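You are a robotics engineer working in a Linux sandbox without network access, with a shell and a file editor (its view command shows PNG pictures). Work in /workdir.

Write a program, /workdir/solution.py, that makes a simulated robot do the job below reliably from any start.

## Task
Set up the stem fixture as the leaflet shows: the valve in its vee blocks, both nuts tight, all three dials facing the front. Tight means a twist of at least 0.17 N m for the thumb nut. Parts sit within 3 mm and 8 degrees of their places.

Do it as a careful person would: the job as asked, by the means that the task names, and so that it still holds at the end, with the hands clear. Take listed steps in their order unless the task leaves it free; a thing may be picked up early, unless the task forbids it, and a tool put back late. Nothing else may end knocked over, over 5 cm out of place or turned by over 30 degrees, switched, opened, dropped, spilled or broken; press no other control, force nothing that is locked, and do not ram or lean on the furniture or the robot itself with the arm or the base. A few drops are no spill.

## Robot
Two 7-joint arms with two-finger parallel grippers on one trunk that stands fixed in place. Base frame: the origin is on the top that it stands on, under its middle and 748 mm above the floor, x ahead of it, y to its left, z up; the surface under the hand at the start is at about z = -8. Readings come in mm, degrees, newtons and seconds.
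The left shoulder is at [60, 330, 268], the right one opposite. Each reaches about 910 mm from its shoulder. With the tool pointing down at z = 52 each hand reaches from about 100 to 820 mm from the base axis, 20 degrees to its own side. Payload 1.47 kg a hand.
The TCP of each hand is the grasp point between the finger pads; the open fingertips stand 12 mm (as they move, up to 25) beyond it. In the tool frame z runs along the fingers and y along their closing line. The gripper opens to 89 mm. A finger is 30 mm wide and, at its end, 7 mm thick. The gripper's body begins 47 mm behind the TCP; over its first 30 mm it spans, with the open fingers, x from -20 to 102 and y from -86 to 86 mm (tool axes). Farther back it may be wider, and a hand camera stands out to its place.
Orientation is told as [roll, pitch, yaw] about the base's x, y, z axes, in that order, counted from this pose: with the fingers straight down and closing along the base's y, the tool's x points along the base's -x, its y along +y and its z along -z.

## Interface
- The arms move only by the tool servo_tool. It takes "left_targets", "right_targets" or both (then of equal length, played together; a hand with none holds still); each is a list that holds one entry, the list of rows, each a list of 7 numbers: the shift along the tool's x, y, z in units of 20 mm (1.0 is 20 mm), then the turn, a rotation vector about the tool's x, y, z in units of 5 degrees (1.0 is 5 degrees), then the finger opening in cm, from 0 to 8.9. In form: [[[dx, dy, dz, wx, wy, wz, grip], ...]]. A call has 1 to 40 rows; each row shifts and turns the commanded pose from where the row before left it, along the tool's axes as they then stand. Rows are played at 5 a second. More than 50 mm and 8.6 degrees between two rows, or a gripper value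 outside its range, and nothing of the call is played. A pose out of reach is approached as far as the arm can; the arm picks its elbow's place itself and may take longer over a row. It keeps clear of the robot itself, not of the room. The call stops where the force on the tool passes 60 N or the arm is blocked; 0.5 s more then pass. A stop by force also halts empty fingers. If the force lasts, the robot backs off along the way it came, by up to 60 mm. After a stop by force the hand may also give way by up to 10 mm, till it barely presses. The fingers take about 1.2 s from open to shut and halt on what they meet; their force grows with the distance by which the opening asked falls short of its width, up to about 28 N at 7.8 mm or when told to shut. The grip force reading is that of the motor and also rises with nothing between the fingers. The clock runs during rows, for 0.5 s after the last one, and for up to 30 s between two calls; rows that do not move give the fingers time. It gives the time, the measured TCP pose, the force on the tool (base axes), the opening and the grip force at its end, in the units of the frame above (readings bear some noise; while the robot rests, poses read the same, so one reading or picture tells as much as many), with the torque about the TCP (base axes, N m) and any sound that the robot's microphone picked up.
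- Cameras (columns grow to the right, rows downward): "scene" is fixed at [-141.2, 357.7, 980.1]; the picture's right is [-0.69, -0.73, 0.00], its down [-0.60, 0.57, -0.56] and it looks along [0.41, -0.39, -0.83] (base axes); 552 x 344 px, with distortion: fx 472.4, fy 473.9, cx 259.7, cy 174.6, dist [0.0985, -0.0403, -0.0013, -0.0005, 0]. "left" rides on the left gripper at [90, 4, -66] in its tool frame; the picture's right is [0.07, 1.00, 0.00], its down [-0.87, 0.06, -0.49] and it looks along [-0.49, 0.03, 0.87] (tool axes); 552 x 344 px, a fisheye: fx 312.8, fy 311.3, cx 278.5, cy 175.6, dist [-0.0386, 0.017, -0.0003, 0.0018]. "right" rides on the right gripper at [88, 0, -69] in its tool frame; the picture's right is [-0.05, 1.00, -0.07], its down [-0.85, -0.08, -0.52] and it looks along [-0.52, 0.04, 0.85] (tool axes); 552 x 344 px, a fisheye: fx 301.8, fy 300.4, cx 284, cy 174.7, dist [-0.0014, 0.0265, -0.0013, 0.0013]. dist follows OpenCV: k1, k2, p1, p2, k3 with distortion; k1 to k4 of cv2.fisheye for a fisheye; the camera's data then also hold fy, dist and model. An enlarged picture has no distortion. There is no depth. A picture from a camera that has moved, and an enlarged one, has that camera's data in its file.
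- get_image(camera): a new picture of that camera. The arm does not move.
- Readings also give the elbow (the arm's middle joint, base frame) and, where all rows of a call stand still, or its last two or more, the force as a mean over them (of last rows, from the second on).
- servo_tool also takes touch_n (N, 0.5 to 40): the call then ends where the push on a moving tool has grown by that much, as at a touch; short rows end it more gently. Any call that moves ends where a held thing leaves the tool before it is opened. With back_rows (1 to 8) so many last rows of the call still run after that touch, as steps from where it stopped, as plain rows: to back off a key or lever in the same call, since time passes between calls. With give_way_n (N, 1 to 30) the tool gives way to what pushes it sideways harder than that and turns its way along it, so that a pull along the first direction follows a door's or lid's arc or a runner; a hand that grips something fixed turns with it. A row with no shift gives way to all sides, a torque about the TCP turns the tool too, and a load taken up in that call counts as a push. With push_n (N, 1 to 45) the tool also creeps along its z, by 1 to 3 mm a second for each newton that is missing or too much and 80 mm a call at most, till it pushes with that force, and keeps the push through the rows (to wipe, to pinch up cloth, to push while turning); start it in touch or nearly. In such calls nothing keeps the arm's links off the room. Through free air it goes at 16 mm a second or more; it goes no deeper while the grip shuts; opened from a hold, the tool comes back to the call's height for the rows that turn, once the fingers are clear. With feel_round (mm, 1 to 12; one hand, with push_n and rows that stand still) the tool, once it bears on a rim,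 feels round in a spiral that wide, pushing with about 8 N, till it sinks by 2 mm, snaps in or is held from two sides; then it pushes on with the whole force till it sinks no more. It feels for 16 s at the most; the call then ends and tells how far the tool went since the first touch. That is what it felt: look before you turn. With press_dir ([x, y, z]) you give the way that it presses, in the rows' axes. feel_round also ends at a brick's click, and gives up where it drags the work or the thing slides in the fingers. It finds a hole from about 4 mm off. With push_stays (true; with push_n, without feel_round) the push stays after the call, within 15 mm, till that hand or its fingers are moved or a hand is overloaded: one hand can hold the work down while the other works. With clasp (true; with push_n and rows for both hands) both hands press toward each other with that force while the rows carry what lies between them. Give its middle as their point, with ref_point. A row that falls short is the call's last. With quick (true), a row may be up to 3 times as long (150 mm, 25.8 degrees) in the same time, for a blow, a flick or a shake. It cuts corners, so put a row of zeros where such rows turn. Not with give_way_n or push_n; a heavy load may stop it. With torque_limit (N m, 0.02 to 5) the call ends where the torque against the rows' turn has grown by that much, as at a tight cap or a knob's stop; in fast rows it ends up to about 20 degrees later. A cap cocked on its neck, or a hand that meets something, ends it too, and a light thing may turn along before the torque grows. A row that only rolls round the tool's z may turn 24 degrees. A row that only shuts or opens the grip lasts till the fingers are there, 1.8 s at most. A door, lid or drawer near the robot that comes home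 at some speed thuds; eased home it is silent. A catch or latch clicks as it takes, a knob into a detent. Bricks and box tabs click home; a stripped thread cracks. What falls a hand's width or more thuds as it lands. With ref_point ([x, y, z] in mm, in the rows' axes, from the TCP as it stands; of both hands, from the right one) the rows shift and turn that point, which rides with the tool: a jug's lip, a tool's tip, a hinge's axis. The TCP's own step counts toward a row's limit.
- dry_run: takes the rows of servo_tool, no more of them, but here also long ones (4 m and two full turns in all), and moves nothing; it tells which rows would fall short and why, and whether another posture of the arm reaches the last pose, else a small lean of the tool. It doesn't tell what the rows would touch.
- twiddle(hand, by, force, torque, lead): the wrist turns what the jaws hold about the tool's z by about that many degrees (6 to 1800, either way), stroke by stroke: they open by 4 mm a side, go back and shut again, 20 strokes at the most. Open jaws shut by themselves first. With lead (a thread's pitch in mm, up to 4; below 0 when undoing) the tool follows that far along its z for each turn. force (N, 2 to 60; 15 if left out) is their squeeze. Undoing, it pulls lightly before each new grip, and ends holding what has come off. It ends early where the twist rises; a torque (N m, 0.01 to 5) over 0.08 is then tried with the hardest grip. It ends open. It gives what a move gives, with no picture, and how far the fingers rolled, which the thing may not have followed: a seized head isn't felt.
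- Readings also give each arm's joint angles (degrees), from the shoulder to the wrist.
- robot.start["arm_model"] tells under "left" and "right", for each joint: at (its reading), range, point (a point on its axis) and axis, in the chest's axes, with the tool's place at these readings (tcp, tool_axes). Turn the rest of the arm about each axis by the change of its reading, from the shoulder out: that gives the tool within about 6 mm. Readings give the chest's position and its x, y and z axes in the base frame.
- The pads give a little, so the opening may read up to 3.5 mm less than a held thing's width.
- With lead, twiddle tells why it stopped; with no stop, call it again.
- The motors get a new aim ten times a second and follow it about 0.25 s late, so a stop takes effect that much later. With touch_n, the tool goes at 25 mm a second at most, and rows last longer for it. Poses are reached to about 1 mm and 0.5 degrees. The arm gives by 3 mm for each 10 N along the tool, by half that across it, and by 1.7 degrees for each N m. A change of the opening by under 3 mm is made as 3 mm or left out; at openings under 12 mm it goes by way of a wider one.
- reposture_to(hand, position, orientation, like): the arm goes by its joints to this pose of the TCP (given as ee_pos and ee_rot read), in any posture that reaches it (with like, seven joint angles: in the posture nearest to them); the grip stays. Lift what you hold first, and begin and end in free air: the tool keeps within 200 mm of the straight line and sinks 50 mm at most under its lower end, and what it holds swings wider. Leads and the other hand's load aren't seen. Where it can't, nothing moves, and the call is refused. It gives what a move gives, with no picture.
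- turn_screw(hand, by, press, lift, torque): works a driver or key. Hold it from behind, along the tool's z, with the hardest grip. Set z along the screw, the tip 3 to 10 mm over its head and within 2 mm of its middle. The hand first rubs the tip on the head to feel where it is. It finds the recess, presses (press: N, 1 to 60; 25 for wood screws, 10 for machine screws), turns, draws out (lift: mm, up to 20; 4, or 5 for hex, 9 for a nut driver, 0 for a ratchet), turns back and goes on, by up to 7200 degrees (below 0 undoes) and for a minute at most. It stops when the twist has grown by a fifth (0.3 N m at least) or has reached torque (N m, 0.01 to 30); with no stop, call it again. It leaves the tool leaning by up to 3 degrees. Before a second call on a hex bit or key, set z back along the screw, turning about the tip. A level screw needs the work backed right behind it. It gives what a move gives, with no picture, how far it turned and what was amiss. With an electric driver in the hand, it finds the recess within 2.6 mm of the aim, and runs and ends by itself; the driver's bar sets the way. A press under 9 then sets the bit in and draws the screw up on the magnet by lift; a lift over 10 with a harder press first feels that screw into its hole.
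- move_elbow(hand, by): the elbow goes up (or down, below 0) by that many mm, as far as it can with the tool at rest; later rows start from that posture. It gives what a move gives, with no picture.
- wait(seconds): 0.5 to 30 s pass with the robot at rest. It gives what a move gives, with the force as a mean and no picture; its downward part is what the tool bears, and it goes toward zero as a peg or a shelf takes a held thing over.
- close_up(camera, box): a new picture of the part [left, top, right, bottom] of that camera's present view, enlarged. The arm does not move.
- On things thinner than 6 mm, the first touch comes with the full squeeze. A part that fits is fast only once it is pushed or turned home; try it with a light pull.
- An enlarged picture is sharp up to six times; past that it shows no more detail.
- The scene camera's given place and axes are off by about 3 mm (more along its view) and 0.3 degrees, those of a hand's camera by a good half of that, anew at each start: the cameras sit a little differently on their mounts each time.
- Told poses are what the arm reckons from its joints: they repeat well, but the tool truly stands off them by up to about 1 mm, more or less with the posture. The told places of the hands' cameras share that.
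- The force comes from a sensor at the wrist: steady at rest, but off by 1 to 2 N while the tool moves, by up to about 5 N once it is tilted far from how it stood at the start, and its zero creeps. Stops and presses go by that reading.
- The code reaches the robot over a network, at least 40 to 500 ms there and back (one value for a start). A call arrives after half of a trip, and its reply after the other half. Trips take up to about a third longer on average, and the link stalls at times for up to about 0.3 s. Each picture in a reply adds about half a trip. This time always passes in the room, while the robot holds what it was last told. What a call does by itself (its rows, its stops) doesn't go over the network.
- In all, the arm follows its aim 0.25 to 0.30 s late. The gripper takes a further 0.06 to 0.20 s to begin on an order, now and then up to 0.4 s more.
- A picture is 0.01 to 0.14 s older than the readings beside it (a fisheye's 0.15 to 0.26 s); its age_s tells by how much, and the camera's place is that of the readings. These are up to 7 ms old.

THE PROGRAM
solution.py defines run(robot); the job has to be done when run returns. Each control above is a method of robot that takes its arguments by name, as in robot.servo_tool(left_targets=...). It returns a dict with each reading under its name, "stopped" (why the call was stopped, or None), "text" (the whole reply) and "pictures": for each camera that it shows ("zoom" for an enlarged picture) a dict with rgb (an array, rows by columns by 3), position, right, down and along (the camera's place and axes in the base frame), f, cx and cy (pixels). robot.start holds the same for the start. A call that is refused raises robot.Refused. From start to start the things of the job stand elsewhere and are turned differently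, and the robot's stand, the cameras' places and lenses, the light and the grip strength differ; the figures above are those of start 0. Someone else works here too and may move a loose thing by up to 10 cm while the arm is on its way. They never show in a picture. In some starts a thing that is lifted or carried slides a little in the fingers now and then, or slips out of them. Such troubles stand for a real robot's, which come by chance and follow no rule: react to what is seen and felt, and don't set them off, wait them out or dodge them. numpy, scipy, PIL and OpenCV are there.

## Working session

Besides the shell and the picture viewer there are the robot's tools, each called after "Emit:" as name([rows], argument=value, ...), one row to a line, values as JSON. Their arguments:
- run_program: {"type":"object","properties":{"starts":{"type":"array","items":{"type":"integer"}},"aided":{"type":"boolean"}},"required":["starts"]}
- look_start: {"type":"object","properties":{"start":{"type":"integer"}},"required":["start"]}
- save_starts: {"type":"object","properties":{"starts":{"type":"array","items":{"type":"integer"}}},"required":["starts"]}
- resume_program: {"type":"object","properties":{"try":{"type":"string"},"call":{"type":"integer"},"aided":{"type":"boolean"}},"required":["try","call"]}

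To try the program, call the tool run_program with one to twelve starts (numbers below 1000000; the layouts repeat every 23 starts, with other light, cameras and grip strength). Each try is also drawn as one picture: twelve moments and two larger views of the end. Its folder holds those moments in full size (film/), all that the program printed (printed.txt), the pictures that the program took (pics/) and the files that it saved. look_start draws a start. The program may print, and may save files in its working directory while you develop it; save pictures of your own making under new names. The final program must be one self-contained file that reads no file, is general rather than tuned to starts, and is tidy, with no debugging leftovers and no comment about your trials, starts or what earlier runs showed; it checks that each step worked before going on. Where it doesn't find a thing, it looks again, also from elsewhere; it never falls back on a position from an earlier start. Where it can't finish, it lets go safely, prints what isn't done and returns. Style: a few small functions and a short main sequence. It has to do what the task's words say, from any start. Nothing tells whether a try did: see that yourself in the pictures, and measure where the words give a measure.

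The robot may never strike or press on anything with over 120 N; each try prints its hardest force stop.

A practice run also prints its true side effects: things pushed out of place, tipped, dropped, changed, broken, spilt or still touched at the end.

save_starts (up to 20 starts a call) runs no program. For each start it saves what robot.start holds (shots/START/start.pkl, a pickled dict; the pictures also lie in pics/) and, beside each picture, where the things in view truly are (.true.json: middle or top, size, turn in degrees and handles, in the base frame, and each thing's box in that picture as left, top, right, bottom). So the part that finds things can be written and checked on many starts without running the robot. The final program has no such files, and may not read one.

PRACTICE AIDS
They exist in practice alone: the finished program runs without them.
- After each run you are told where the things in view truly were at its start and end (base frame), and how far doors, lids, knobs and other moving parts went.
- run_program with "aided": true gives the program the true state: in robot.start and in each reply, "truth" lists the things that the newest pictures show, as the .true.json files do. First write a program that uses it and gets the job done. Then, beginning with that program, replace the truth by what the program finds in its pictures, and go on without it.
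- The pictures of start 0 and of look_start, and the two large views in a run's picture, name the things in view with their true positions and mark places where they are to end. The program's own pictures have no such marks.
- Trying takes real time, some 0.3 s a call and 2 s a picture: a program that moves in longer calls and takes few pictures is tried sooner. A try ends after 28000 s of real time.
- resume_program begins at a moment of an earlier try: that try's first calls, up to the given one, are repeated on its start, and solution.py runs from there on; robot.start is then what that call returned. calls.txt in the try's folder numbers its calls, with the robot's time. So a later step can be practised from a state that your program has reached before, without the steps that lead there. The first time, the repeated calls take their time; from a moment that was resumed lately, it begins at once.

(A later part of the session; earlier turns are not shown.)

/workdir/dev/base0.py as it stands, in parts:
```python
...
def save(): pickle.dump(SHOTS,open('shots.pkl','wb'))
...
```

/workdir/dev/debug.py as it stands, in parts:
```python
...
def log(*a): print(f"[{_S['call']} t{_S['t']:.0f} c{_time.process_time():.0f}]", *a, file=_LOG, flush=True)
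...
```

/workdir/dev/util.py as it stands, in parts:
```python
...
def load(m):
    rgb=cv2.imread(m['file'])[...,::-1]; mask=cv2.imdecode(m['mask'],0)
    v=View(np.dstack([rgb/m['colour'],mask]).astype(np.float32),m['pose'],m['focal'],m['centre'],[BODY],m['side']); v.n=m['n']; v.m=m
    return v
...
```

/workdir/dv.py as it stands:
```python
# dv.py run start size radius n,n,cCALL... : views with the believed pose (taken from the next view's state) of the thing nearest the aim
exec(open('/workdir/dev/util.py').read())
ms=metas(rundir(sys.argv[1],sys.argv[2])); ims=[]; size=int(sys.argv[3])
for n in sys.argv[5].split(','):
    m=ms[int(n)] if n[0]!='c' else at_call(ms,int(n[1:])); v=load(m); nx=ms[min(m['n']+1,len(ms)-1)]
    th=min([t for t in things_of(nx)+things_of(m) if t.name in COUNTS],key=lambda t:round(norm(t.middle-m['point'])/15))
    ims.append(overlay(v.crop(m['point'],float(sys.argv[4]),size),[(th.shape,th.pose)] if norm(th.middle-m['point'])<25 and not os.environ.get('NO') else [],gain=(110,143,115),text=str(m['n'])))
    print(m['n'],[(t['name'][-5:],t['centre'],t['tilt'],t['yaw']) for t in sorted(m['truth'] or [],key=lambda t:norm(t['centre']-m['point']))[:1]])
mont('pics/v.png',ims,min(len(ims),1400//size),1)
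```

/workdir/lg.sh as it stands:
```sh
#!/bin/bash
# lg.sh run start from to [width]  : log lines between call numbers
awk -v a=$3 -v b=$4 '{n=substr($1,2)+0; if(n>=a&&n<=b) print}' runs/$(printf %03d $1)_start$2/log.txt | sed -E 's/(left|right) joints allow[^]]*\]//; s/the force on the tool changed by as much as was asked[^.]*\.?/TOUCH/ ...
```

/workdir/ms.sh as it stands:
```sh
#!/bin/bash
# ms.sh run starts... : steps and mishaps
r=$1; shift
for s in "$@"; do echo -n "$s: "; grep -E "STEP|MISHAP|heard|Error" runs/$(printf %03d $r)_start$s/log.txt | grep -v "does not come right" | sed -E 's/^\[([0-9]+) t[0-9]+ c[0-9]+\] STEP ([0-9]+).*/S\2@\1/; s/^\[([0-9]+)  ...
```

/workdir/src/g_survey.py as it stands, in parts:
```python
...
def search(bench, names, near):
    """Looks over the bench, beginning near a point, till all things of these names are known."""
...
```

Emit:
run_program(starts=[2,3,4,5,6,7,8,10], aided=true)

```text
start 2: the program ran to its end; ended at 1454 s after 703 calls; force stops 0; side effects: none; picture: runs/016_start2/film.png
truly, at the start (base frame, mm): vee block middle [265.0, 102.0, 15.0], turned -81.0 degrees; end stop middle [443.0, -40.0, 17.0], turned 149.0 degrees; spacer pillar middle [353.0, 191.0, 24.0], turned -114.0 degrees; vee block middle [390.0, -44.0, 15.0], turned -34.0 degrees; end stop middle [162.0, 152.0, 17.0], turned 76.0 degrees; spacer pillar middle [133.0, 95.0, 24.0], turned -84.0 degrees; gauge bridge middle [483.0, 351.0, 4.0], turned 124.0 degrees; setting valve middle [233.0, -425.0, 27.0], turned -111.0 degrees; gauge bush middle [473.0, 13.0, 8.0], turned 29.0 degrees; dial gauge middle [442.0, -127.0, 7.0], turned -108.0 degrees; gauge bush middle [466.0, -435.0, 8.0], turned -171.0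 degrees; dial gauge middle [450.0, -282.0, 7.0], turned 171.0 degrees; gauge bush middle [339.0, -323.0, 16.0], turned -98.0 degrees; dial gauge middle [394.0, -255.0, 12.0], turned -122.0 degrees; thumb nut middle [234.0, 194.0, 5.0], turned -94.0 degrees; thumb nut middle [454.0, 140.0, 5.0], turned 59.0 degrees
truly, at the end (base frame, mm): vee block middle [313.0, -61.0, 34.0], turned -89.0 degrees; end stop middle [313.0, -23.0, 37.0], turned -168.0 degrees; spacer pillar middle [313.0, 4.0, 44.0], turned -145.0 degrees; vee block middle [312.0, -151.0, 34.0], turned 90.0 degrees; end stop middle [312.0, -178.0, 37.0], turned 78.0 degrees; spacer pillar middle [312.0, -217.0, 44.0], turned -130.0 degrees; gauge bridge middle [313.0, -106.0, 76.0], turned 90.0 degrees; setting valve middle [313.0, -101.0, 47.0], turned -89.0 degrees; gauge bush middle [313.0, -106.0, 81.0], turned 41.0 degrees; dial gauge middle [312.0, -106.0, 96.0], turned -91.0 degrees; gauge bush middle [313.0, -151.0, 81.0], turned -125.0 degrees; dial gauge middle [313.0, -151.0, 96.0], turned -90.0 degrees; gauge bush middle [314.0, -61.0, 81.0], turned -59.0 degrees; dial gauge middle [313.0, -61.0, 96.0], turned -90.0 degrees; thumb nut middle [311.0, -217.0, 89.0], turned 17.0 degrees; thumb nut middle [313.0, 4.0, 89.0], turned 138.0 degrees
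cpu 94 wall 1425 pics 116 MB 197

start 3: the program ran to its end; ended at 2303 s after 1417 calls; force stops 2, the hardest at 76 N; side effects: none; picture: runs/016_start3/film.png
truly, at the start (base frame, mm): vee block middle [179.0, 154.0, 15.0], turned -107.0 degrees; end stop middle [194.0, 266.0, 18.0], turned -97.0 degrees; spacer pillar middle [287.0, 404.0, 24.0], turned 50.0 degrees; vee block middle [471.0, 165.0, 15.0], turned -71.0 degrees; end stop middle [454.0, 234.0, 18.0], turned 8.0 degrees; spacer pillar middle [109.0, 55.0, 24.0], turned -9.0 degrees; gauge bridge middle [494.0, 320.0, 5.0], turned -178.0 degrees; setting valve middle [289.0, -276.0, 27.0], turned 177.0 degrees; gauge bush middle [404.0, -270.0, 16.0], turned 96.0 degrees; dial gauge middle [190.0, -268.0, 13.0], turned 79.0 degrees; gauge bush middle [513.0, -285.0, 8.0], turned -6.0 degrees; dial gauge middle [479.0, -106.0, 8.0], turned 161.0 degrees; gauge bush middle [280.0, -444.0, 8.0], turned 86.0 degrees; dial gauge middle [168.0, -272.0, 8.0], turned -36.0 degrees; thumb nut middle [220.0, 298.0, 6.0], turned -81.0 degrees; thumb nut middle [358.0, 426.0, 6.0], turned 152.0 degrees
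truly, at the end (base frame, mm): vee block middle [312.0, -13.0, 34.0], turned 88.0 degrees; end stop middle [312.0, -37.0, 37.0], turned -160.0 degrees; spacer pillar middle [317.0, 135.0, 43.0], turned -146.0 degrees; vee block middle [315.0, 74.0, 34.0], turned -92.0 degrees; end stop middle [316.0, 110.0, 37.0], turned -54.0 degrees; spacer pillar middle [310.0, -75.0, 43.0], turned -172.0 degrees; gauge bridge middle [494.0, 320.0, 5.0], turned -178.0 degrees; setting valve middle [314.0, 36.0, 46.0], turned -95.0 degrees; gauge bush middle [404.0, -270.0, 16.0], turned 96.0 degrees; dial gauge middle [190.0, -268.0, 13.0], turned 79.0 degrees; gauge bush middle [513.0, -285.0, 8.0], turned -6.0 degrees; dial gauge middle [479.0, -106.0, 8.0], turned 161.0 degrees; gauge bush middle [280.0, -444.0, 8.0], turned 86.0 degrees; dial gauge middle [168.0, -272.0, 8.0], turned -36.0 degrees; thumb nut middle [220.0, 298.0, 6.0], turned -81.0 degrees; thumb nut middle [358.0, 426.0, 6.0], turned 152.0 degrees
CUT time
cpu 554 wall 2288 pics 474 MB 200

start 4: the program ran to its end; ended at 2302 s after 1256 calls; force stops 0; side effects: none; picture: runs/016_start4/film.png
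truly, at the start (base frame, mm): vee block middle [113.0, 84.0, 6.0], turned -60.0 degrees; end stop middle [153.0, 254.0, 9.0], turned -128.0 degrees; spacer pillar middle [227.0, 325.0, 15.0], turned 32.0 degrees; vee block middle [292.0, 108.0, 6.0], turned -126.0 degrees; end stop middle [417.0, 114.0, 9.0], turned -75.0 degrees; spacer pillar middle [346.0, 78.0, 15.0], turned 74.0 degrees; gauge bridge middle [480.0, 179.0, -4.0], turned 170.0 degrees; setting valve middle [297.0, -419.0, 18.0], turned 7.0 degrees; gauge bush middle [231.0, -240.0, 0.0], turned -120.0 degrees; dial gauge middle [383.0, -214.0, -1.0], turned 93.0 degrees; gauge bush middle [392.0, -54.0, 0.0], turned 148.0 degrees; dial gauge middle [163.0, -385.0, -1.0], turned 83.0 degrees; gauge bush middle [230.0, -106.0, 0.0], turned -85.0 degrees; dial gauge middle [494.0, -194.0, -1.0], turned -46.0 degrees; thumb nut middle [143.0, 171.0, -3.0], turned -77.0 degrees; thumb nut middle [291.0, 275.0, -3.0], turned -49.0 degrees
truly, at the end (base frame, mm): vee block middle [309.0, -128.0, 25.0], turned -86.0 degrees; end stop middle [311.0, -152.0, 28.0], turned -171.0 degrees; spacer pillar middle [314.0, -190.0, 34.0], turned 80.0 degrees; vee block middle [304.0, -42.0, 25.0], turned -86.0 degrees; end stop middle [302.0, -6.0, 28.0], turned -114.0 degrees; spacer pillar middle [301.0, 20.0, 34.0], turned 107.0 degrees; gauge bridge middle [307.0, -85.0, 65.0], turned 94.0 degrees; setting valve middle [306.0, -79.0, 37.0], turned -176.0 degrees; gauge bush middle [310.0, -129.0, 69.0], turned -90.0 degrees; dial gauge middle [304.0, -43.0, 84.0], turned -87.0 degrees; gauge bush middle [304.0, -43.0, 69.0], turned 123.0 degrees; dial gauge middle [163.0, -385.0, -1.0], turned 83.0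 degrees; gauge bush middle [308.0, -85.0, 69.0], turned 41.0 degrees; dial gauge middle [310.0, -129.0, 84.0], turned 108.0 degrees; thumb nut middle [313.0, -190.0, 77.0], turned 11.0 degrees; thumb nut middle [300.0, 20.0, 77.0], turned -38.0 degrees
CUT time
cpu 211 wall 2076 pics 279 MB 270

start 5: the program ran to its end; ended at 1933 s after 880 calls; force stops 0; side effects: none; picture: runs/016_start5/film.png
truly, at the start (base frame, mm): vee block middle [163.0, 281.0, 10.0], turned 53.0 degrees; end stop middle [291.0, 474.0, 12.0], turned 170.0 degrees; spacer pillar middle [492.0, 426.0, 19.0], turned 154.0 degrees; vee block middle [411.0, 259.0, 10.0], turned -134.0 degrees; end stop middle [445.0, 145.0, 12.0], turned 88.0 degrees; spacer pillar middle [222.0, 101.0, 19.0], turned 33.0 degrees; gauge bridge middle [487.0, 207.0, -1.0], turned 88.0 degrees; setting valve middle [234.0, -120.0, 21.0], turned -132.0 degrees; gauge bush middle [549.0, -72.0, 3.0], turned 39.0 degrees; dial gauge middle [401.0, 204.0, 3.0], turned -2.0 degrees; gauge bush middle [261.0, 7.0, 3.0], turned 166.0 degrees; dial gauge middle [157.0, 68.0, 7.0], turned -41.0 degrees; gauge bush middle [101.0, 116.0, 3.0], turned -57.0 degrees; dial gauge middle [360.0, -268.0, 10.0], turned -53.0 degrees; thumb nut middle [455.0, 574.0, 1.0], turned -53.0 degrees; thumb nut middle [412.0, 537.0, 1.0], turned 27.0 degrees
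truly, at the end (base frame, mm): vee block middle [333.0, 226.0, 28.0], turned 84.0 degrees; end stop middle [337.0, 262.0, 31.0], turned 61.0 degrees; spacer pillar middle [317.0, 80.0, 37.0], turned 29.0 degrees; vee block middle [325.0, 141.0, 28.0], turned -96.0 degrees; end stop middle [322.0, 117.0, 31.0], turned 23.0 degrees; spacer pillar middle [339.0, 288.0, 37.0], turned -123.0 degrees; gauge bridge middle [329.0, 183.0, 67.0], turned 84.0 degrees; setting valve middle [329.0, 189.0, 40.0], turned 84.0 degrees; gauge bush middle [325.0, 141.0, 72.0], turned 36.0 degrees; dial gauge middle [401.0, 204.0, 3.0], turned -2.0 degrees; gauge bush middle [333.0, 225.0, 72.0], turned -130.0 degrees; dial gauge middle [333.0, 226.0, 87.0], turned -96.0 degrees; gauge bush middle [329.0, 183.0, 72.0], turned -82.0 degrees; dial gauge middle [324.0, 141.0, 86.0], turned -97.0 degrees; thumb nut middle [318.0, 80.0, 80.0], turned -82.0 degrees; thumb nut middle [339.0, 287.0, 80.0], turned 40.0 degrees
CUT too many mishaps
cpu 180 wall 1808 pics 174 MB 203

start 6: the program ran to its end; ended at 2156 s after 1092 calls; force stops 0; side effects: none; picture: runs/016_start6/film.png
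truly, at the start (base frame, mm): vee block middle [248.0, 142.0, 7.0], turned -85.0 degrees; end stop middle [238.0, 41.0, 10.0], turned 57.0 degrees; spacer pillar middle [200.0, 350.0, 16.0], turned -78.0 degrees; vee block middle [244.0, 179.0, 7.0], turned -79.0 degrees; end stop middle [246.0, -109.0, 10.0], turned -165.0 degrees; spacer pillar middle [364.0, 283.0, 16.0], turned -31.0 degrees; gauge bridge middle [408.0, 56.0, -3.0], turned 81.0 degrees; setting valve middle [305.0, -340.0, 19.0], turned -110.0 degrees; gauge bush middle [345.0, -345.0, 8.0], turned -30.0 degrees; dial gauge middle [379.0, -126.0, 5.0], turned 139.0 degrees; gauge bush middle [234.0, -218.0, 1.0], turned -26.0 degrees; dial gauge middle [385.0, -505.0, 0.0], turned -57.0 degrees; gauge bush middle [507.0, -205.0, 1.0], turned -95.0 degrees; dial gauge middle [473.0, -80.0, 0.0], turned 111.0 degrees; thumb nut middle [208.0, 295.0, -2.0], turned -36.0 degrees; thumb nut middle [316.0, 273.0, -2.0], turned 167.0 degrees
truly, at the end (base frame, mm): vee block middle [297.0, 2.0, 26.0], turned -86.0 degrees; end stop middle [304.0, -108.0, 29.0], turned 79.0 degrees; spacer pillar middle [307.0, -144.0, 35.0], turned -148.0 degrees; vee block middle [302.0, -84.0, 26.0], turned -86.0 degrees; end stop middle [294.0, 37.0, 29.0], turned -177.0 degrees; spacer pillar middle [293.0, 63.0, 35.0], turned -72.0 degrees; gauge bridge middle [300.0, -41.0, 65.0], turned 93.0 degrees; setting valve middle [299.0, -36.0, 38.0], turned -170.0 degrees; gauge bush middle [298.0, 1.0, 69.0], turned 12.0 degrees; dial gauge middle [297.0, 2.0, 84.0], turned -86.0 degrees; gauge bush middle [303.0, -84.0, 70.0], turned 11.0 degrees; dial gauge middle [302.0, -84.0, 84.0], turned -87.0 degrees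; gauge bush middle [300.0, -42.0, 70.0], turned 144.0 degrees; dial gauge middle [300.0, -41.0, 84.0], turned -87.0 degrees; thumb nut middle [293.0, 62.0, 77.0], turned 31.0 degrees; thumb nut middle [306.0, -144.0, 77.0], turned -83.0 degrees
cpu 206 wall 2087 pics 210 MB 266

start 7: the program ran to its end; ended at 1637 s after 839 calls; force stops 0; side effects: none; picture: runs/016_start7/film.png
truly, at the start (base frame, mm): vee block middle [439.0, -100.0, 13.0], turned 24.0 degrees; end stop middle [383.0, 7.0, 16.0], turned -77.0 degrees; spacer pillar middle [202.0, 275.0, 22.0], turned -4.0 degrees; vee block middle [327.0, 3.0, 13.0], turned -126.0 degrees; end stop middle [246.0, 138.0, 16.0], turned -145.0 degrees; spacer pillar middle [215.0, -105.0, 22.0], turned 170.0 degrees; gauge bridge middle [444.0, 263.0, 2.0], turned -72.0 degrees; setting valve middle [263.0, -490.0, 25.0], turned -164.0 degrees; gauge bush middle [235.0, -585.0, 14.0], turned 157.0 degrees; dial gauge middle [164.0, -473.0, 5.0], turned 144.0 degrees; gauge bush middle [296.0, -572.0, 14.0], turned 144.0 degrees; dial gauge middle [483.0, -486.0, 5.0], turned 0.0 degrees; gauge bush middle [415.0, -670.0, 6.0], turned -147.0 degrees; dial gauge middle [333.0, -290.0, 39.0], turned 23.0 degrees; thumb nut middle [367.0, 87.0, 3.0], turned -88.0 degrees; thumb nut middle [340.0, 170.0, 3.0], turned -72.0 degrees
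truly, at the end (base frame, mm): vee block middle [301.0, -236.0, 32.0], turned -90.0 degrees; end stop middle [302.0, -107.0, 35.0], turned -49.0 degrees; spacer pillar middle [300.0, -302.0, 42.0], turned 70.0 degrees; vee block middle [301.0, -145.0, 32.0], turned -90.0 degrees; end stop middle [300.0, -262.0, 35.0], turned -146.0 degrees; spacer pillar middle [303.0, -80.0, 42.0], turned -160.0 degrees; gauge bridge middle [300.0, -191.0, 74.0], turned -91.0 degrees; setting valve middle [301.0, -185.0, 45.0], turned 180.0 degrees; gauge bush middle [301.0, -146.0, 79.0], turned -100.0 degrees; dial gauge middle [164.0, -473.0, 5.0], turned 144.0 degrees; gauge bush middle [300.0, -236.0, 79.0], turned -165.0 degrees; dial gauge middle [483.0, -486.0, 5.0], turned 0.0 degrees; gauge bush middle [301.0, -191.0, 79.0], turned -34.0 degrees; dial gauge middle [300.0, -146.0, 94.0], turned -91.0 degrees; thumb nut middle [300.0, -302.0, 87.0], turned 78.0 degrees; thumb nut middle [302.0, -80.0, 87.0], turned 123.0 degrees
CUT too many mishaps
cpu 149 wall 1689 pics 141 MB 222

start 8: the program ran to its end; ended at 1788 s after 787 calls; force stops 0; side effects: none; picture: runs/016_start8/film.png
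truly, at the start (base frame, mm): vee block middle [217.0, -47.0, 11.0], turned -96.0 degrees; end stop middle [209.0, 223.0, 14.0], turned -177.0 degrees; spacer pillar middle [226.0, 322.0, 20.0], turned 92.0 degrees; vee block middle [194.0, 16.0, 11.0], turned -125.0 degrees; end stop middle [447.0, -180.0, 14.0], turned 50.0 degrees; spacer pillar middle [510.0, 163.0, 20.0], turned 46.0 degrees; gauge bridge middle [476.0, 51.0, 1.0], turned 175.0 degrees; setting valve middle [194.0, -473.0, 23.0], turned -117.0 degrees; gauge bush middle [464.0, -502.0, 4.0], turned -5.0 degrees; dial gauge middle [233.0, -319.0, 10.0], turned 15.0 degrees; gauge bush middle [90.0, -231.0, 4.0], turned 82.0 degrees; dial gauge middle [420.0, -334.0, 4.0], turned -173.0 degrees; gauge bush middle [390.0, -230.0, 4.0], turned 171.0 degrees; dial gauge middle [290.0, -533.0, 12.0], turned -154.0 degrees; thumb nut middle [169.0, 152.0, 2.0], turned -104.0 degrees; thumb nut middle [299.0, 185.0, 2.0], turned -102.0 degrees
truly, at the end (base frame, mm): vee block middle [279.0, -209.0, 30.0], turned 85.0 degrees; end stop middle [277.0, -235.0, 33.0], turned 153.0 degrees; spacer pillar middle [273.0, -273.0, 40.0], turned 147.0 degrees; vee block middle [287.0, -121.0, 30.0], turned -95.0 degrees; end stop middle [291.0, -84.0, 33.0], turned 179.0 degrees; spacer pillar middle [294.0, -58.0, 40.0], turned -34.0 degrees; gauge bridge middle [283.0, -165.0, 71.0], turned -95.0 degrees; setting valve middle [284.0, -159.0, 43.0], turned -5.0 degrees; gauge bush middle [280.0, -209.0, 76.0], turned 47.0 degrees; dial gauge middle [279.0, -209.0, 91.0], turned -96.0 degrees; gauge bush middle [283.0, -165.0, 76.0], turned 46.0 degrees; dial gauge middle [287.0, -121.0, 91.0], turned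 -95.0 degrees; gauge bush middle [288.0, -121.0, 76.0], turned -176.0 degrees; dial gauge middle [283.0, -166.0, 91.0], turned -95.0 degrees; thumb nut middle [273.0, -273.0, 84.0], turned -146.0 degrees; thumb nut middle [293.0, -58.0, 84.0], turned 108.0 degrees
cpu 125 wall 1775 pics 134 MB 200

start 10: the program ran to its end; ended at 1654 s after 655 calls; force stops 0; side effects: none; picture: runs/016_start10/film.png
truly, at the start (base frame, mm): vee block middle [178.0, 4.0, 10.0], turned -114.0 degrees; end stop middle [447.0, -23.0, 13.0], turned -15.0 degrees; spacer pillar middle [229.0, 231.0, 19.0], turned 136.0 degrees; vee block middle [282.0, 145.0, 10.0], turned -51.0 degrees; end stop middle [44.0, 141.0, 13.0], turned 142.0 degrees; spacer pillar middle [461.0, 77.0, 19.0], turned -63.0 degrees; gauge bridge middle [432.0, 265.0, -1.0], turned -102.0 degrees; setting valve middle [211.0, -477.0, 22.0], turned -116.0 degrees; gauge bush middle [206.0, -164.0, 3.0], turned 171.0 degrees; dial gauge middle [379.0, -504.0, 49.0], turned -80.0 degrees; gauge bush middle [455.0, -488.0, 3.0], turned 111.0 degrees; dial gauge middle [313.0, -120.0, 22.0], turned -45.0 degrees; gauge bush middle [381.0, -213.0, 3.0], turned -102.0 degrees; dial gauge middle [504.0, -474.0, 3.0], turned 94.0 degrees; thumb nut middle [264.0, 180.0, 1.0], turned -29.0 degrees; thumb nut middle [303.0, 198.0, 1.0], turned -57.0 degrees
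truly, at the end (base frame, mm): vee block middle [294.0, -74.0, 29.0], turned -90.0 degrees; end stop middle [293.0, -38.0, 32.0], turned -43.0 degrees; spacer pillar middle [295.0, -227.0, 38.0], turned -133.0 degrees; vee block middle [294.0, -163.0, 29.0], turned -89.0 degrees; end stop middle [295.0, -189.0, 32.0], turned 143.0 degrees; spacer pillar middle [292.0, -10.0, 38.0], turned -62.0 degrees; gauge bridge middle [294.0, -119.0, 70.0], turned 91.0 degrees; setting valve middle [294.0, -114.0, 42.0], turned 0.0 degrees; gauge bush middle [294.0, -119.0, 75.0], turned 111.0 degrees; dial gauge middle [294.0, -75.0, 90.0], turned -89.0 degrees; gauge bush middle [295.0, -163.0, 75.0], turned 139.0 degrees; dial gauge middle [294.0, -119.0, 90.0], turned -89.0 degrees; gauge bush middle [294.0, -74.0, 75.0], turned -63.0 degrees; dial gauge middle [294.0, -163.0, 90.0], turned -89.0 degrees; thumb nut middle [296.0, -226.0, 83.0], turned 7.0 degrees; thumb nut middle [292.0, -11.0, 83.0], turned -43.0 degrees
cpu 95 wall 1574 pics 112 MB 197
```

```bash
cd /workdir; awk 'NR%5==2' /tmp/mon.txt | tr '\n' '|'; echo; ./ms.sh 16 2 3 4 5 6 7 8 10
```

```text
14:38:38 1120 0.77 17|14:43:38 1322 1.75 17|14:48:39 1331 0.96 17|14:53:39 1349 0.41 17|14:58:39 1296 0.65 17|15:03:39 1245 1.61 15|15:08:39 752 1.33 8|15:13:39 497 0.21 5|
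2: S0@106 S1@131 S2@154 S3@176 S4@202 [223 stopped in row 6 (right hand): the held thing le] S5@261 S6@287 [300 fingers did not get hold of the pillar] S7@325 S8@350 [363 stopped in row 1 (left hand): the held thing lef] S9@412 S10@453 S11@478 S12@501 S13@524 S14@559 S15@611 
3: S0@495 S1@517 [530 stopped in row 11 (left hand): the held thing le] [571 stopped in row 2 (left hand): the held thing lef] S2@750 S3@774 S4@796 [804 valve is not where it was] S5@887 S6@911 [935 pillar has slipped out] [938 stopped in row 3 (left hand): the force on the t] [952 pillar is not where it was] [1213 no pillar is to be found] 
4: S0@259 S1@281 S2@303 S3@326 S4@348 S5@380 S6@404 S7@429 S8@451 S9@492 S10@534 S11@557 S12@581 S13@638 S14@862 
5: S0@206 [219 fingers did not get hold of the vee block] S1@241 [247 vee block is not where it was] S2@275 S3@298 S4@320 [328 valve is not where it was] S5@366 S6@390 S7@412 S8@434 S9@473 S10@515 S11@540 S12@563 [569 end stop is not where it was] S13@592 S14@629 [681 dial cannot be gripped] S15@750 [770 dial cannot be gripped] [795 dial cannot be gripped] [824 dial cannot be gripped] [849 dial cannot be gripped] [880 dial cannot be gripped] 
6: S0@266 S1@288 S2@310 S3@332 S4@354 S5@387 S6@412 S7@437 S8@459 [472 stopped in row 10 (left hand): the held thing le] S9@515 [531 nut is not where it was] [557 nut is not where it was] [588 nut is not where it was] S10@692 S11@715 S12@738 S13@820 S14@860 S15@915 
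7: S0@153 S1@207 S2@230 S3@252 S4@274 [313 valve does not go home] S5@355 S6@378 S7@404 S8@427 S9@467 S10@505 S11@528 S12@551 S13@574 S14@611 [649 dial is out of reach] [683 dial is out of reach] [703 dial is out of reach] [716 dial is out of reach] [738 dial cannot be gripped] [776 dial is out of reach] [792 dial is out of reach] [824 dial is out of reach] [839 dial is out of reach] 
8: S0@120 [128 vee block is not where it was] S1@156 S2@200 S3@223 S4@250 S5@280 S6@305 S7@330 S8@354 [367 stopped in row 3 (left hand): the held thing lef] S9@421 S10@460 S11@483 S12@505 S13@527 S14@580 S15@633 [687 stopped in row 1 (left hand): the held thing lef] [733 dial does not sit at its place] 
10: S0@128 S1@183 S2@206 S3@228 S4@253 S5@283 S6@307 S7@333 S8@355 S9@396 S10@441 S11@465 S12@488 S13@511 S14@549 S15@601 
```

```bash
cd /workdir; pkill -f "sleep 60"; J=1 ./lg.sh 16 7 611 716 250 | grep -v " err \|refine \| small \| pic \|track\|free_spot" | grep -v "\. [lr] [0-9]* \[.*w 8[78]" | head -40
```

```text
[611] check_seat [right dial(301.3 -145.3 112.8|x-90 z0/-32)] -> None cpu 1.8
[611] STEP 14 dial 43.0
[611] plan_move [dial(482.8 -467.6 5.4|x-0 z90/90) <(24, 4, 4)> <(24,)>] -> [inf None None 0.00 None None]
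[611] plan_move [dial(153.1 -488.0 6.1|x143 z90/-127) <(24, 4, 4)> <(24,)>] -> [6.45 dial(153.1 -488.0 6.1|x143 z90/-127) right 39.60 (149.2 -491.6 29.1|x55 z142/50) (300.1 -259.2 117.9|x-91 z127/89)]
[611] plan_move [dial(153.1 -488.0 6.1|x143 z90/-127) <(24, 4, 4)> <(24,)>] -> [6.45 dial(153.1 -488.0 6.1|x143 z90/-127) right 39.60 (149.2 -491.6 29.1|x55 z142/50) (300.1 -259.2 117.9|x-91 z127/89)]
[611] plan_move [dial(153.1 -488.0 6.1|x143 z90/-127) <(48, 4, 4)> [0.00 0.00 0.00 0.00 0.00 0.00]] -> [3.43 dial(153.1 -488.0 6.1|x143 z90/-127) right 39.60 (151.8 -488.1 28.1|x54 z165/44) (330.5 43.5 27.3|x60 z165/60)]
[611] plan_move [dial(330.8 44.1 5.3|x150 z90/-120) <(24, 4, 4)> <(24,)>] -> [5.21 dial(330.8 44.1 5.3|x150 z90/-120) right 39.60 (329.8 42.3 28.8|x60 z150/60) (306.2 -258.9 114.8|x-76 z120/104)]
[619] confirm [dial(153.5 -487.7 4.6|x144 z89/-126) [v113 v114]] -> None cpu 2.6
[619] plan_move [dial(153.5 -487.7 4.6|x144 z89/-126) <(24, 4, 4)> <(24,)>] -> [6.23 dial(153.5 -487.7 4.6|x144 z89/-126) right 39.60 (152.4 -489.1 28.2|x54 z151/54) (306.2 -258.9 114.8|x-76 z120/104)]
[620] dry right hand would fall short: row 13, 14, 15, 16 (row 13: joint 1, 2 at its end (1 is at the shoulder); short by 7.0 mm and 16.0 degrees; another posture of the arm reaches the last pose)
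[620] plan_move [dial(153.5 -487.7 4.6|x144 z89/-126) <(24, 4, 4)> <(24,)>] -> [7.02 dial(153.5 -487.7 4.6|x144 z89/-126) right 39.60 (147.2 -496.3 25.7|x54 z128/54) (290.1 -217.8 123.7|x119 z143/-61)]
[621] dry right hand would fall short: row 12, 13, 14, 15, 16 (row 12: joint 1, 2 at its end (1 is at the shoulder); short by 3.0 mm and 4.0 degrees; another posture of the arm reaches the last pose)
[621] plan_move [dial(153.5 -487.7 4.6|x144 z89/-126) <(24, 4, 4)> <(24,)>] -> [8.60 dial(153.5 -487.7 4.6|x144 z89/-126) right 39.60 (144.2 -500.4 22.3|x54 z113/54) (291.8 -220.9 128.7|x119 z158/-61)]
[622] dry right hand would fall short: row 12, 13, 14, 15, 16 (row 12: joint 1, 2 at its end (1 is at the shoulder); short by 4.0 mm and 6.0 degrees; another posture of the arm reaches the last pose)
[622] plan_move [dial(153.5 -487.7 4.6|x144 z89/-126) <(24, 4, 4)> <(24,)>] -> [8.99 dial(153.5 -487.7 4.6|x144 z89/-126) right 39.60 (151.5 -490.3 26.4|x54 z158/54) (300.2 -257.8 116.4|x-91 z112/89)]
[623] dry right hand would fall short: row 13, 14, 15, 16 (row 13: joint 1, 2 at its end (1 is at the shoulder); short by 5.0 mm and 14.0 degrees; another posture of the arm reaches the last pose)
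[623] plan_move [dial(153.5 -487.7 4.6|x144 z89/-126) <(24, 4, 4)> <(24,)>] -> [10.91 dial(153.5 -487.7 4.6|x144 z89/-126) right 39.60 (148.8 -494.0 27.0|x54 z136/54) (300.2 -258.3 120.9|x-91 z135/89)]
[624] dry right hand would fall short: row 13, 14, 15, 16 (row 13: joint 1, 2 at its end (1 is at the shoulder); short by 11.0 mm and 22.0 degrees; another posture of the arm reaches the last pose)
[624] plan_move [dial(153.5 -487.7 4.6|x144 z89/-126) <(24, 4, 4)> <(24,)>] -> [11.86 dial(153.5 -487.7 4.6|x144 z89/-126) right 39.60 (144.2 -500.4 22.3|x54 z113/54) (291.8 -220.9 128.7|x119 z158/-61)]
[625] dry right hand would fall short: row 12, 13, 14, 15, 16 (row 12: joint 1, 2 at its end (1 is at the shoulder); short by 4.0 mm and 6.0 degrees; another posture of the arm reaches the last pose)
[625] plan_move [dial(153.5 -487.7 4.6|x144 z89/-126) <(24, 4, 4)> <(24,)>] -> [12.27 dial(153.5 -487.7 4.6|x144 z89/-126) right 39.60 (151.5 -490.3 26.4|x54 z158/54) (300.2 -257.8 116.4|x-91 z112/89)]
[626] dry right hand would fall short: row 13, 14, 15, 16 (row 13: joint 1, 2 at its end (1 is at the shoulder); short by 5.0 mm and 14.0 degrees; another posture of the arm reaches the last pose)
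[626] plan_move [dial(153.5 -487.7 4.6|x144 z89/-126) <(24, 4, 4)> <(24,)>] -> [14.64 dial(153.5 -487.7 4.6|x144 z89/-126) right 39.60 (148.8 -494.0 27.0|x54 z136/54) (300.2 -258.3 120.9|x-91 z135/89)]
[627] dry right hand would fall short: row 13, 14, 15, 16 (row 13: joint 1, 2 at its end (1 is at the shoulder); short by 11.0 mm and 22.0 degrees; another posture of the arm reaches the last pose)
[627] plan_move [dial(153.5 -487.7 4.6|x144 z89/-126) <(24, 4, 4)> <(24,)>] -> [15.12 dial(153.5 -487.7 4.6|x144 z89/-126) right 39.60 (144.2 -500.4 22.3|x54 z113/54) (291.8 -220.9 128.7|x119 z158/-61)]
[628] dry right hand would fall short: row 12, 13, 14, 15, 16 (row 12: joint 1, 2 at its end (1 is at the shoulder); short by 4.0 mm and 6.0 degrees; another posture of the arm reaches the last pose)
[628] plan_move [dial(153.5 -487.7 4.6|x144 z89/-126) <(24, 4, 4)> <(24,)>] -> [15.54 dial(153.5 -487.7 4.6|x144 z89/-126) right 39.60 (151.5 -490.3 26.4|x54 z158/54) (300.2 -257.8 116.4|x-91 z112/89)]
[629] dry right hand would fall short: row 13, 14, 15, 16 (row 13: joint 1, 2 at its end (1 is at the shoulder); short by 5.0 mm and 14.0 degrees; another posture of the arm reaches the last pose)
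[629] plan_move [dial(153.5 -487.7 4.6|x144 z89/-126) <(24, 4, 4)> <(24,)>] -> [17.93 dial(153.5 -487.7 4.6|x144 z89/-126) right 39.60 (144.2 -500.4 22.3|x54 z113/54) (291.8 -220.9 128.7|x119 z158/-61)]
[630] dry right hand would fall short: row 12, 13, 14, 15, 16 (row 12: joint 1, 2 at its end (1 is at the shoulder); short by 4.0 mm and 6.0 degrees; another posture of the arm reaches the last pose)
[630] plan_move [dial(153.5 -487.7 4.6|x144 z89/-126) <(24, 4, 4)> <(24,)>] -> [18.35 dial(153.5 -487.7 4.6|x144 z89/-126) right 39.60 (151.5 -490.3 26.4|x54 z158/54) (300.2 -257.8 116.4|x-91 z112/89)]
[631] dry right hand would fall short: row 13, 14, 15, 16 (row 13: joint 1, 2 at its end (1 is at the shoulder); short by 5.0 mm and 14.0 degrees; another posture of the arm reaches the last pose)
[639] confirm [dial(153.5 -487.8 4.3|x144 z89/-126) [v115 v116]] -> None cpu 2.5
[639] plan_move [dial(153.5 -487.8 4.3|x144 z89/-126) <(48, 4, 4)> [0.00 0.00 0.00 0.00 0.00 0.00]] -> [5.26 dial(153.5 -487.8 4.3|x144 z89/-126) right 39.60 (147.8 -495.6 23.4|x54 z179/-121) (325.8 35.4 24.2|x60 z180/-129)]
[640] dry right hand would fall short: row 9, 11, 12, 13, 14, 15, 16 (row 9: the arm would meet the robot's body; short by 3.0 mm and 14.0 degrees; another posture of the arm reaches the last pose)
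[640] plan_move [dial(153.5 -487.8 4.3|x144 z89/-126) <(48, 4, 4)> [0.00 0.00 0.00 0.00 0.00 0.00]] -> [8.06 dial(153.5 -487.8 4.3|x144 z89/-126) right 39.60 (147.8 -495.6 23.4|x54 z179/-121) (325.8 35.4 24.2|x60 z180/-129)]
[641] dry right hand would fall short: row 9, 11, 12, 13, 14, 15, 16 (row 9: the arm would meet the robot's body; short by 3.0 mm and 14.0 degrees; another posture of the arm reaches the last pose)
[641] plan_move [dial(153.5 -487.8 4.3|x144 z89/-126) <(48, 4, 4)> [0.00 0.00 0.00 0.00 0.00 0.00]] -> [10.16 dial(153.5 -487.8 4.3|x144 z89/-126) left 39.60 (158.2 -481.3 27.4|x54 z149/-126) (330.7 65.4 28.5|x-30 z150/150)]
[644] dry left hand would fall short: row 15, 16 (row 15: the arm is stretched; short by 20.0 mm and 1.0 degrees; no clear posture reaches the last pose from here)
[644] plan_move [dial(153.5 -487.8 4.3|x144 z89/-126) <(48, 4, 4)> [0.00 0.00 0.00 0.00 0.00 0.00]] -> [11.01 dial(153.5 -487.8 4.3|x144 z89/-126) right 39.60 (147.8 -495.6 23.4|x54 z179/-121) (325.8 35.4 24.2|x60 z180/-129)]
```

```bash
cd /workdir && ./lg.sh 16 5 0 880 200 | grep -E "dial\((39|40|41)[0-9]\.[0-9] (1[89]|2[012])[0-9]" | grep -v "small\|track" | head -12;  ./lg.sh 16 5 750 770 200 | grep -E "pic|dry|confirm" | head
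```

```text
[592] plan_move [dial(403.1 222.2 3.6|x-3 z90/87) <(24, 4, 4)> <(24,)>] -> [inf None None 0.00 None None]
[629] plan_move [dial(403.1 222.2 3.6|x-3 z90/87) <(24, 4, 4)> <(24,)>] -> [inf None None 0.00 None None]
[659] plan_move [dial(403.1 222.2 3.6|x-3 z90/87) <(24, 4, 4)> <(24,)>] -> [inf None None 0.00 None None]
[659] plan_move [dial(403.1 222.2 3.6|x-3 z90/87) <(24, 4, 4)> <(24,)>] -> [inf None None 0.00 None None]
[659] free_spot [dial(403.1 222.2 3.6|x-3 z90/87)] -> [160. 120. -6.4]
[659] plan_move [dial(403.1 222.2 3.6|x-3 z90/87) <(48, 4, 4)> [0.00 0.00 0.00 0.00 0.00 0.00]] -> [inf None None 0.00 None None]
[669] confirm [dial(401.6 221.1 2.7|x-2 z90/88) [v127 v128]] -> None cpu 3.0
[669] plan_move [dial(401.6 221.1 2.7|x-2 z90/88) <(24, 4, 4)> <(24,)>] -> [inf None None 0.00 None None]
[681] confirm [dial(401.9 220.9 3.0|x-2 z90/88) [v129 v130]] -> None cpu 3.2
[681] free_spot [dial(401.9 220.9 3.0|x-2 z90/88)] -> [160. 120. -6.4]
[681] plan_move [dial(401.9 220.9 3.0|x-2 z90/88) <(48, 4, 4)> [0.00 0.00 0.00 0.00 0.00 0.00]] -> [inf None None 0.00 None None]
[686] plan_move [dial(401.6 221.0 2.5|x-1 z90/89) <(24, 4, 4)> <(24,)>] -> [inf None None 0.00 None None]
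[750] pic 143 left [324.7 141.3 86.3] 67 f 878
[754] pic 144 left [401.2 203.7 2.5] 67 f 838
[758] pic 145 left [401.2 203.7 2.5] 67 f 838
[758] confirm [dial(401.7 220.9 2.7|x-2 z90/88) [v144 v145]] -> None cpu 3.1
[764] pic 146 right [401.1 203.6 2.6] 67 f 805
[770] pic 147 left [401.1 203.6 2.6] 67 f 844
[770] confirm [dial(401.7 220.8 3.0|x-2 z90/88) [v146 v147]] -> None cpu 3.3
```

```bash
cd /workdir && python3 dv.py 16 5 450 70 144,145,146; python3 - <<'EOF'
import pickle,numpy as np
np.set_printoptions(precision=3,suppress=True,linewidth=200)
s=pickle.load(open('/workdir/shots/0/start.pkl','rb'))
for side in ('left','right'):
    for k,v in s['arm_model'][side].items(): print(side,k,np.array(v).round(2).tolist())
EOF
```

```text
144 [('gauge', [401.0, 204.0, 3.0], 90, -2.0)]
145 [('gauge', [401.0, 204.0, 3.0], 90, -2.0)]
146 [('gauge', [401.0, 204.0, 3.0], 90, -2.0)]
left at [47.29, -26.54, -25.79, 131.23, -11.6, 73.33, -152.65]
left range [[-175.0, 175.0], [-116.0, 118.0], [-175.0, 175.0], [-3.0, 181.0], [-175.0, 175.0], [-95.0, 178.0], [-175.0, 175.0]]
left point [[60.0, 330.0, 0.0], [60.0, 330.0, 0.0], [-28.8, 426.2, 262.2], [16.7, 410.6, 283.3], [334.7, 264.1, 257.7], [334.7, 264.1, 257.7], [402.2, 229.1, 160.6]]
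left axis [[0.0, 0.0, -1.0], [0.73, 0.68, 0.0], [0.3, -0.33, -0.89], [0.4, 0.9, -0.19], [-0.85, 0.44, 0.29], [0.46, 0.89, -0.0], [0.0, 0.0, 1.0]]Traceback (most recent call last):
  File "<stdin>", line 5, in <module>
numpy._core._exceptions._UFuncOutputCastingError: Cannot cast ufunc 'multiply' output from dtype('float64') to dtype('bool') with casting rule 'same_kind'
```

View /workdir/pics/v.png

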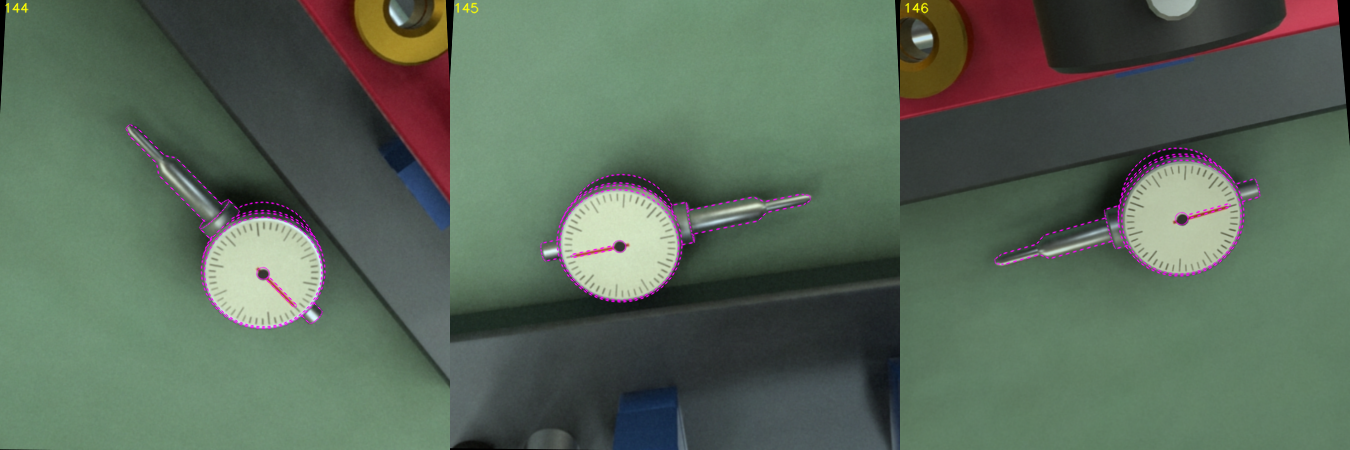

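```bash
cd /workdir && cat > /tmp/j.py <<'EOF'
import re,glob,numpy as np,collections,pickle
np.set_printoptions(precision=0,suppress=True,linewidth=200)
rows=[];dry=collections.Counter()
for f in glob.glob('/workdir/runs/016*/log.txt'):
    for l in open(f):
        m=re.search(r' \. ([lr]) .*?\[([^\]]*)\] \[([^\]]*)\] F .* J \[([^\]]*)\]',re.sub(r'\{[^}]*\}','',l))
        if m: rows.append([m[1]=='l']+[float(x) for k in (2,3,4) for x in m[k].split()])
        m=re.search(r'dry .*?\(row \d+: ([^;]*);.*; ([^)]*)\)',l)
        if m: dry[(m[1][:40],m[2][:20])]+=1
R=np.array(rows); np.save('/tmp/J.npy',R)
print(np.percentile(R[:,7:],[0,1,10,50,90,99,100],axis=0))
for k,v in dry.most_common(): print(v,k)
s=pickle.load(open('/workdir/shots/0/start.pkl','rb'))
for k,v in s['arm_model']['right'].items(): print(k,v)
print({k:v for k,v in s['arm_model']['left'].items() if k not in('at','range','point','axis')}, s['arm_model'].keys())
EOF
python3 /tmp/j.py; J=1 ./lg.sh 16 7 611 760 150 | grep " \. r [0-9][0-9]" | sed -E 's/ F \[[^]]*\]//' | head -14
```

```text
[[-173. -102. -160.   60.  -96.  -29. -175.]
 [-148.  -94. -113.   82.  -78.   14. -157.]
 [ -32.  -57.  -54.  110.  -50.   31.  -86.]
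 [  31.  -13.    2.  140.   -2.   50.  -12.]
 [  91.   38.   55.  167.   26.   98.   76.]
 [ 163.   95.  134.  177.   93.  121.  160.]
 [ 176.  118.  148.  181.  141.  151.  176.]]
50 ('joint 1, 2 at its end (1 is at the shoul', 'another posture of t')
33 ("the arm would meet the robot's body", 'another posture of t')
11 ('the arm is stretched', 'no clear posture rea')
6 ('the arm would meet the other arm', 'no clear posture rea')
4 ('joint 1 at its end (1 is at the shoulder', 'another posture of t')
at [54.12, -18.34, -15.66, 114.97, -4.95, 82.72, -140.2]
range [[-175.0, 175.0], [-116.0, 118.0], [-175.0, 175.0], [-3.0, 181.0], [-175.0, 175.0], [-95.0, 178.0], [-175.0, 175.0]]
point [[60.0, -330.0, 0.0], [60.0, -330.0, 0.0], [6.0, -404.7, 278.2], [45.6, -374.1, 294.1], [318.2, -155.3, 327.5], [318.2, -155.3, 327.5], [376.6, -106.6, 230.5]]
axis [[0.0, 0.0, 1.0], [-0.8102, 0.5861, 0.0], [-0.1844, -0.2549, 0.9492], [-0.63, 0.772, 0.0849], [0.7617, 0.6355, -0.1261], [-0.6407, 0.7678, -0.0006], [0.0009, 0.0, -1.0]]
slides [False, False, False, False, False, False, False]
tcp [376.8, -106.6, 80.7]
tool_axes [[-1.0, -0.0007, -0.0009], [-0.0007, 1.0, 0.0], [0.0009, 0.0, -1.0]]
{'slides': [False, False, False, False, False, False, False], 'tcp': [402.0, 228.9, 10.8], 'tool_axes': [[-1.0, -0.0011, 0.001], [-0.0011, 1.0, -0.0015], [-0.001, -0.0015, -1.0]]} dict_keys(['left', 'right'])
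[613] . r 27 [171.7 -500.3 145.9] [-14 -10 179] w 88.3 J [-157 90 117 153 -51 111 5] stops so far: 1
[617] . r 30 [208.5 -481.9 142.5] [1 12 0] w 88.3 J [-170 55 134 161 -39 81 175] stops so far: 1
[633] . r 12 [230.1 -453.4 130.5] [19 13 66] w 88.3 J [-145 49 125 156 -42 88 130] stops so far: 1
[637] . r 12 [208.2 -481.4 140.4] [1 12 0] w 88.3 J [-170 55 134 161 -39 81 175] stops so far: 1
[643] . r 32 [159.1 -601.8 327.7] [0 0 -170] w 88.3 J [-132 95 148 124 -53 138 -4] stops so far: 1
[651] . r 10 [183.8 -484.9 145. ] [-1 -15 140] w 88.3 J [-148 97 118 155 -53 117 53] stops so far: 1
[655] . r 24 [208.3 -481.8 140.4] [1 12 0] w 88.3 J [-170 55 134 161 -39 81 176] stops so far: 1
[671] . r 12 [230.1 -454.3 130.4] [19 13 65] w 88.3 J [-145 49 124 156 -42 88 130] stops so far: 1
[675] . r 12 [208.2 -481. 140.8] [1 12 0] w 88.3 J [-171 55 135 162 -39 81 175] stops so far: 1
[679] . r 32 [158.9 -602.4 328.3] [0 0 -170] w 88.3 J [-132 95 148 124 -53 138 -4] stops so far: 1
[685] . r 10 [184.3 -484.9 146. ] [-1 -15 140] w 88.3 J [-148 96 119 154 -53 116 54] stops so far: 1
[689] . r 24 [207.8 -481.6 141.5] [1 12 0] w 88.3 J [-170 56 134 161 -39 81 175] stops so far: 1
[699] . r 32 [159.2 -601.9 327.8] [0 0 -170] w 88.3 J [-131 95 148 124 -54 139 -3] stops so far: 1
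[705] . r 10 [183.7 -483.9 146.3] [-1 -15 140] w 88.0 J [-148 97 119 154 -53 117 54] stops so far: 1
```

```bash
cd /workdir && cat > sw.py <<'EOF'
import re,glob,numpy as np,pickle,sys
from scipy.spatial.transform import Rotation as Ro
s=pickle.load(open('/workdir/shots/0/start.pkl','rb'))
def fk(side,J):
    a=s['arm_model'][side]; T=np.eye(4); pts=[]
    for k in range(7):
        p=np.array(a['point'][k]); pts.append(T[:3,:3]@p+T[:3,3]); M=np.eye(4); M[:3,:3]=Ro.from_rotvec(np.array(a['axis'][k])*(J[k]-a['at'][k]),degrees=True).as_matrix(); M[:3,3]=p-M[:3,:3]@p; T=T@M
    return pts[0],pts[3],pts[5]
def swivel(side,J):
    S,E,W=fk(side,J); u=(W-S)/np.linalg.norm(W-S); a=np.cross(u,E-S); b=np.cross(u,[0,0,1])
    return np.degrees(np.arctan2(np.cross(b,a)@u,a@b))*(1 if side=='right' else -1)
for st in sys.argv[2:]:
    o={'l':[],'r':[]}
    for l in open(f'/workdir/runs/{int(sys.argv[1]):03d}_start{st}/log.txt'):
        m=re.search(r' \. ([lr]) .* J \[([^\]]*)\]',l)
        if m: o[m[1]].append(swivel('left' if m[1]=='l' else 'right',[float(x) for x in m[2].split()]))
    for k in o: print(st,k,' '.join('%.0f'%c[np.abs(c).argmax()] for c in np.array_split(np.array(o[k]),16)))
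EOF
python3 sw.py 16 2 4 7 8
```

```text
2 l 66 -63 -65 -112 -118 -22 -18 -19 44 -19 97 -23 33 37 2 24
2 r 50 66 12 68 40 37 52 55 47 -5 -6 12 27 24 32 79
4 l 94 70 -8 -2 75 12 3 50 33 39 -89 -74 -90 87 -91 78
4 r 45 -83 47 34 9 29 113 61 29 144 80 72 54 143 145 145
7 l 56 85 3 47 -6 17 16 16 5 21 21 19 -5 6 8 25
7 r 35 -44 -21 -44 55 57 101 94 110 59 78 75 71 118 129 129
8 l 21 66 66 -12 19 15 3 53 5 1 2 43 -27 -5 5 28
8 r -57 41 -8 -9 -30 25 28 -40 -38 66 97 79 95 96 130 124
```

```bash
cd /workdir && ./lg.sh 16 4 638 1256 170 | grep -E "STEP|MISH|dry|work_home|check_seat|in_hand \[|free_spot|confirm" | sed -E 's/would fall short: row [0-9, ]*\(row [0-9]*: //; s/\(1 is at the shoulder\)//; s/; (another|no clear).*//' | awk '{k=$2; if(k=="dry"){n++; last=$0; next} if(n){print "   " n "x " substr(last,1,70); n=0} print substr($0,1,120)}' | grep -v confirm | head -50
```

```text
[638] check_seat [right bush(307.5 -84.2 68.8|x-11 z0/-47)] -> None
[638] STEP 13 dial -43.0
   2x [693] dry left hand the arm would meet the robot's body; short by 10.0
[805] free_spot [dial(402.0 -213.5 0.1|x91 z93/1)] -> [420. 140. -9.8]
[828] in_hand [[6.20 dial(303.7 -41.6 153.3|x-176 z1/98) right 37.58 (405.7 -210.2 24.6|x-1 z157/-160) (306.3 -65.4 105.
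[831] work_home [right dial (4.7 0.8 25.2|x-90 z112/-0) (306.3 -66.3 106.2|x93 z112/94)] -> True
[844] check_seat [right dial(304.7 -41.2 101.1|x-172 z0/-47)] -> None cpu 3.2
[862] check_seat [right dial(304.7 -41.2 101.1|x-86 z0/-47)] -> None cpu 1.7
[862] STEP 14 dial 43.0
   3x [1014] dry left hand the arm would meet the robot's body; short by 20.
[1035] free_spot [dial(509.9 -181.1 -0.3|x-46 z90/44)] -> [420. 140. -9.8]
[1045] free_spot [dial(508.0 -180.7 -0.6|x-46 z89/44)] -> [420. 140. -9.8]
   1x [1047] dry right hand joint 1 at its end ; short by 6.0 mm and 3.0 deg
[1047] free_spot [dial(508.0 -180.7 -0.6|x-46 z89/44)] -> [420. 140. -9.8]
[1064] in_hand [[3.56 dial(406.6 148.5 18.3|x60 z90/150) left 37.58 (500.7 -187.8 18.0|x-136 z180/134) (413.6 143.7 18.2
[1216] free_spot [dial(406.5 147.4 -0.4|x60 z90/150)] -> [360. 160. -9.8]
[1239] in_hand [[5.98 dial(310.5 -127.0 154.4|x109 z4/-156) left 37.58 (399.7 151.3 22.8|x-30 z150/-30) (332.5 -119.7 10
[1241] work_home [left dial (-5.7 -0.1 24.1|x-91 z116/179) (333.4 -119.9 106.7|x17 z116/-161)] -> True
[1250] check_seat [left dial(310.3 -127.2 101.1|x113 z0/-47)] -> None cpu 1.8
```

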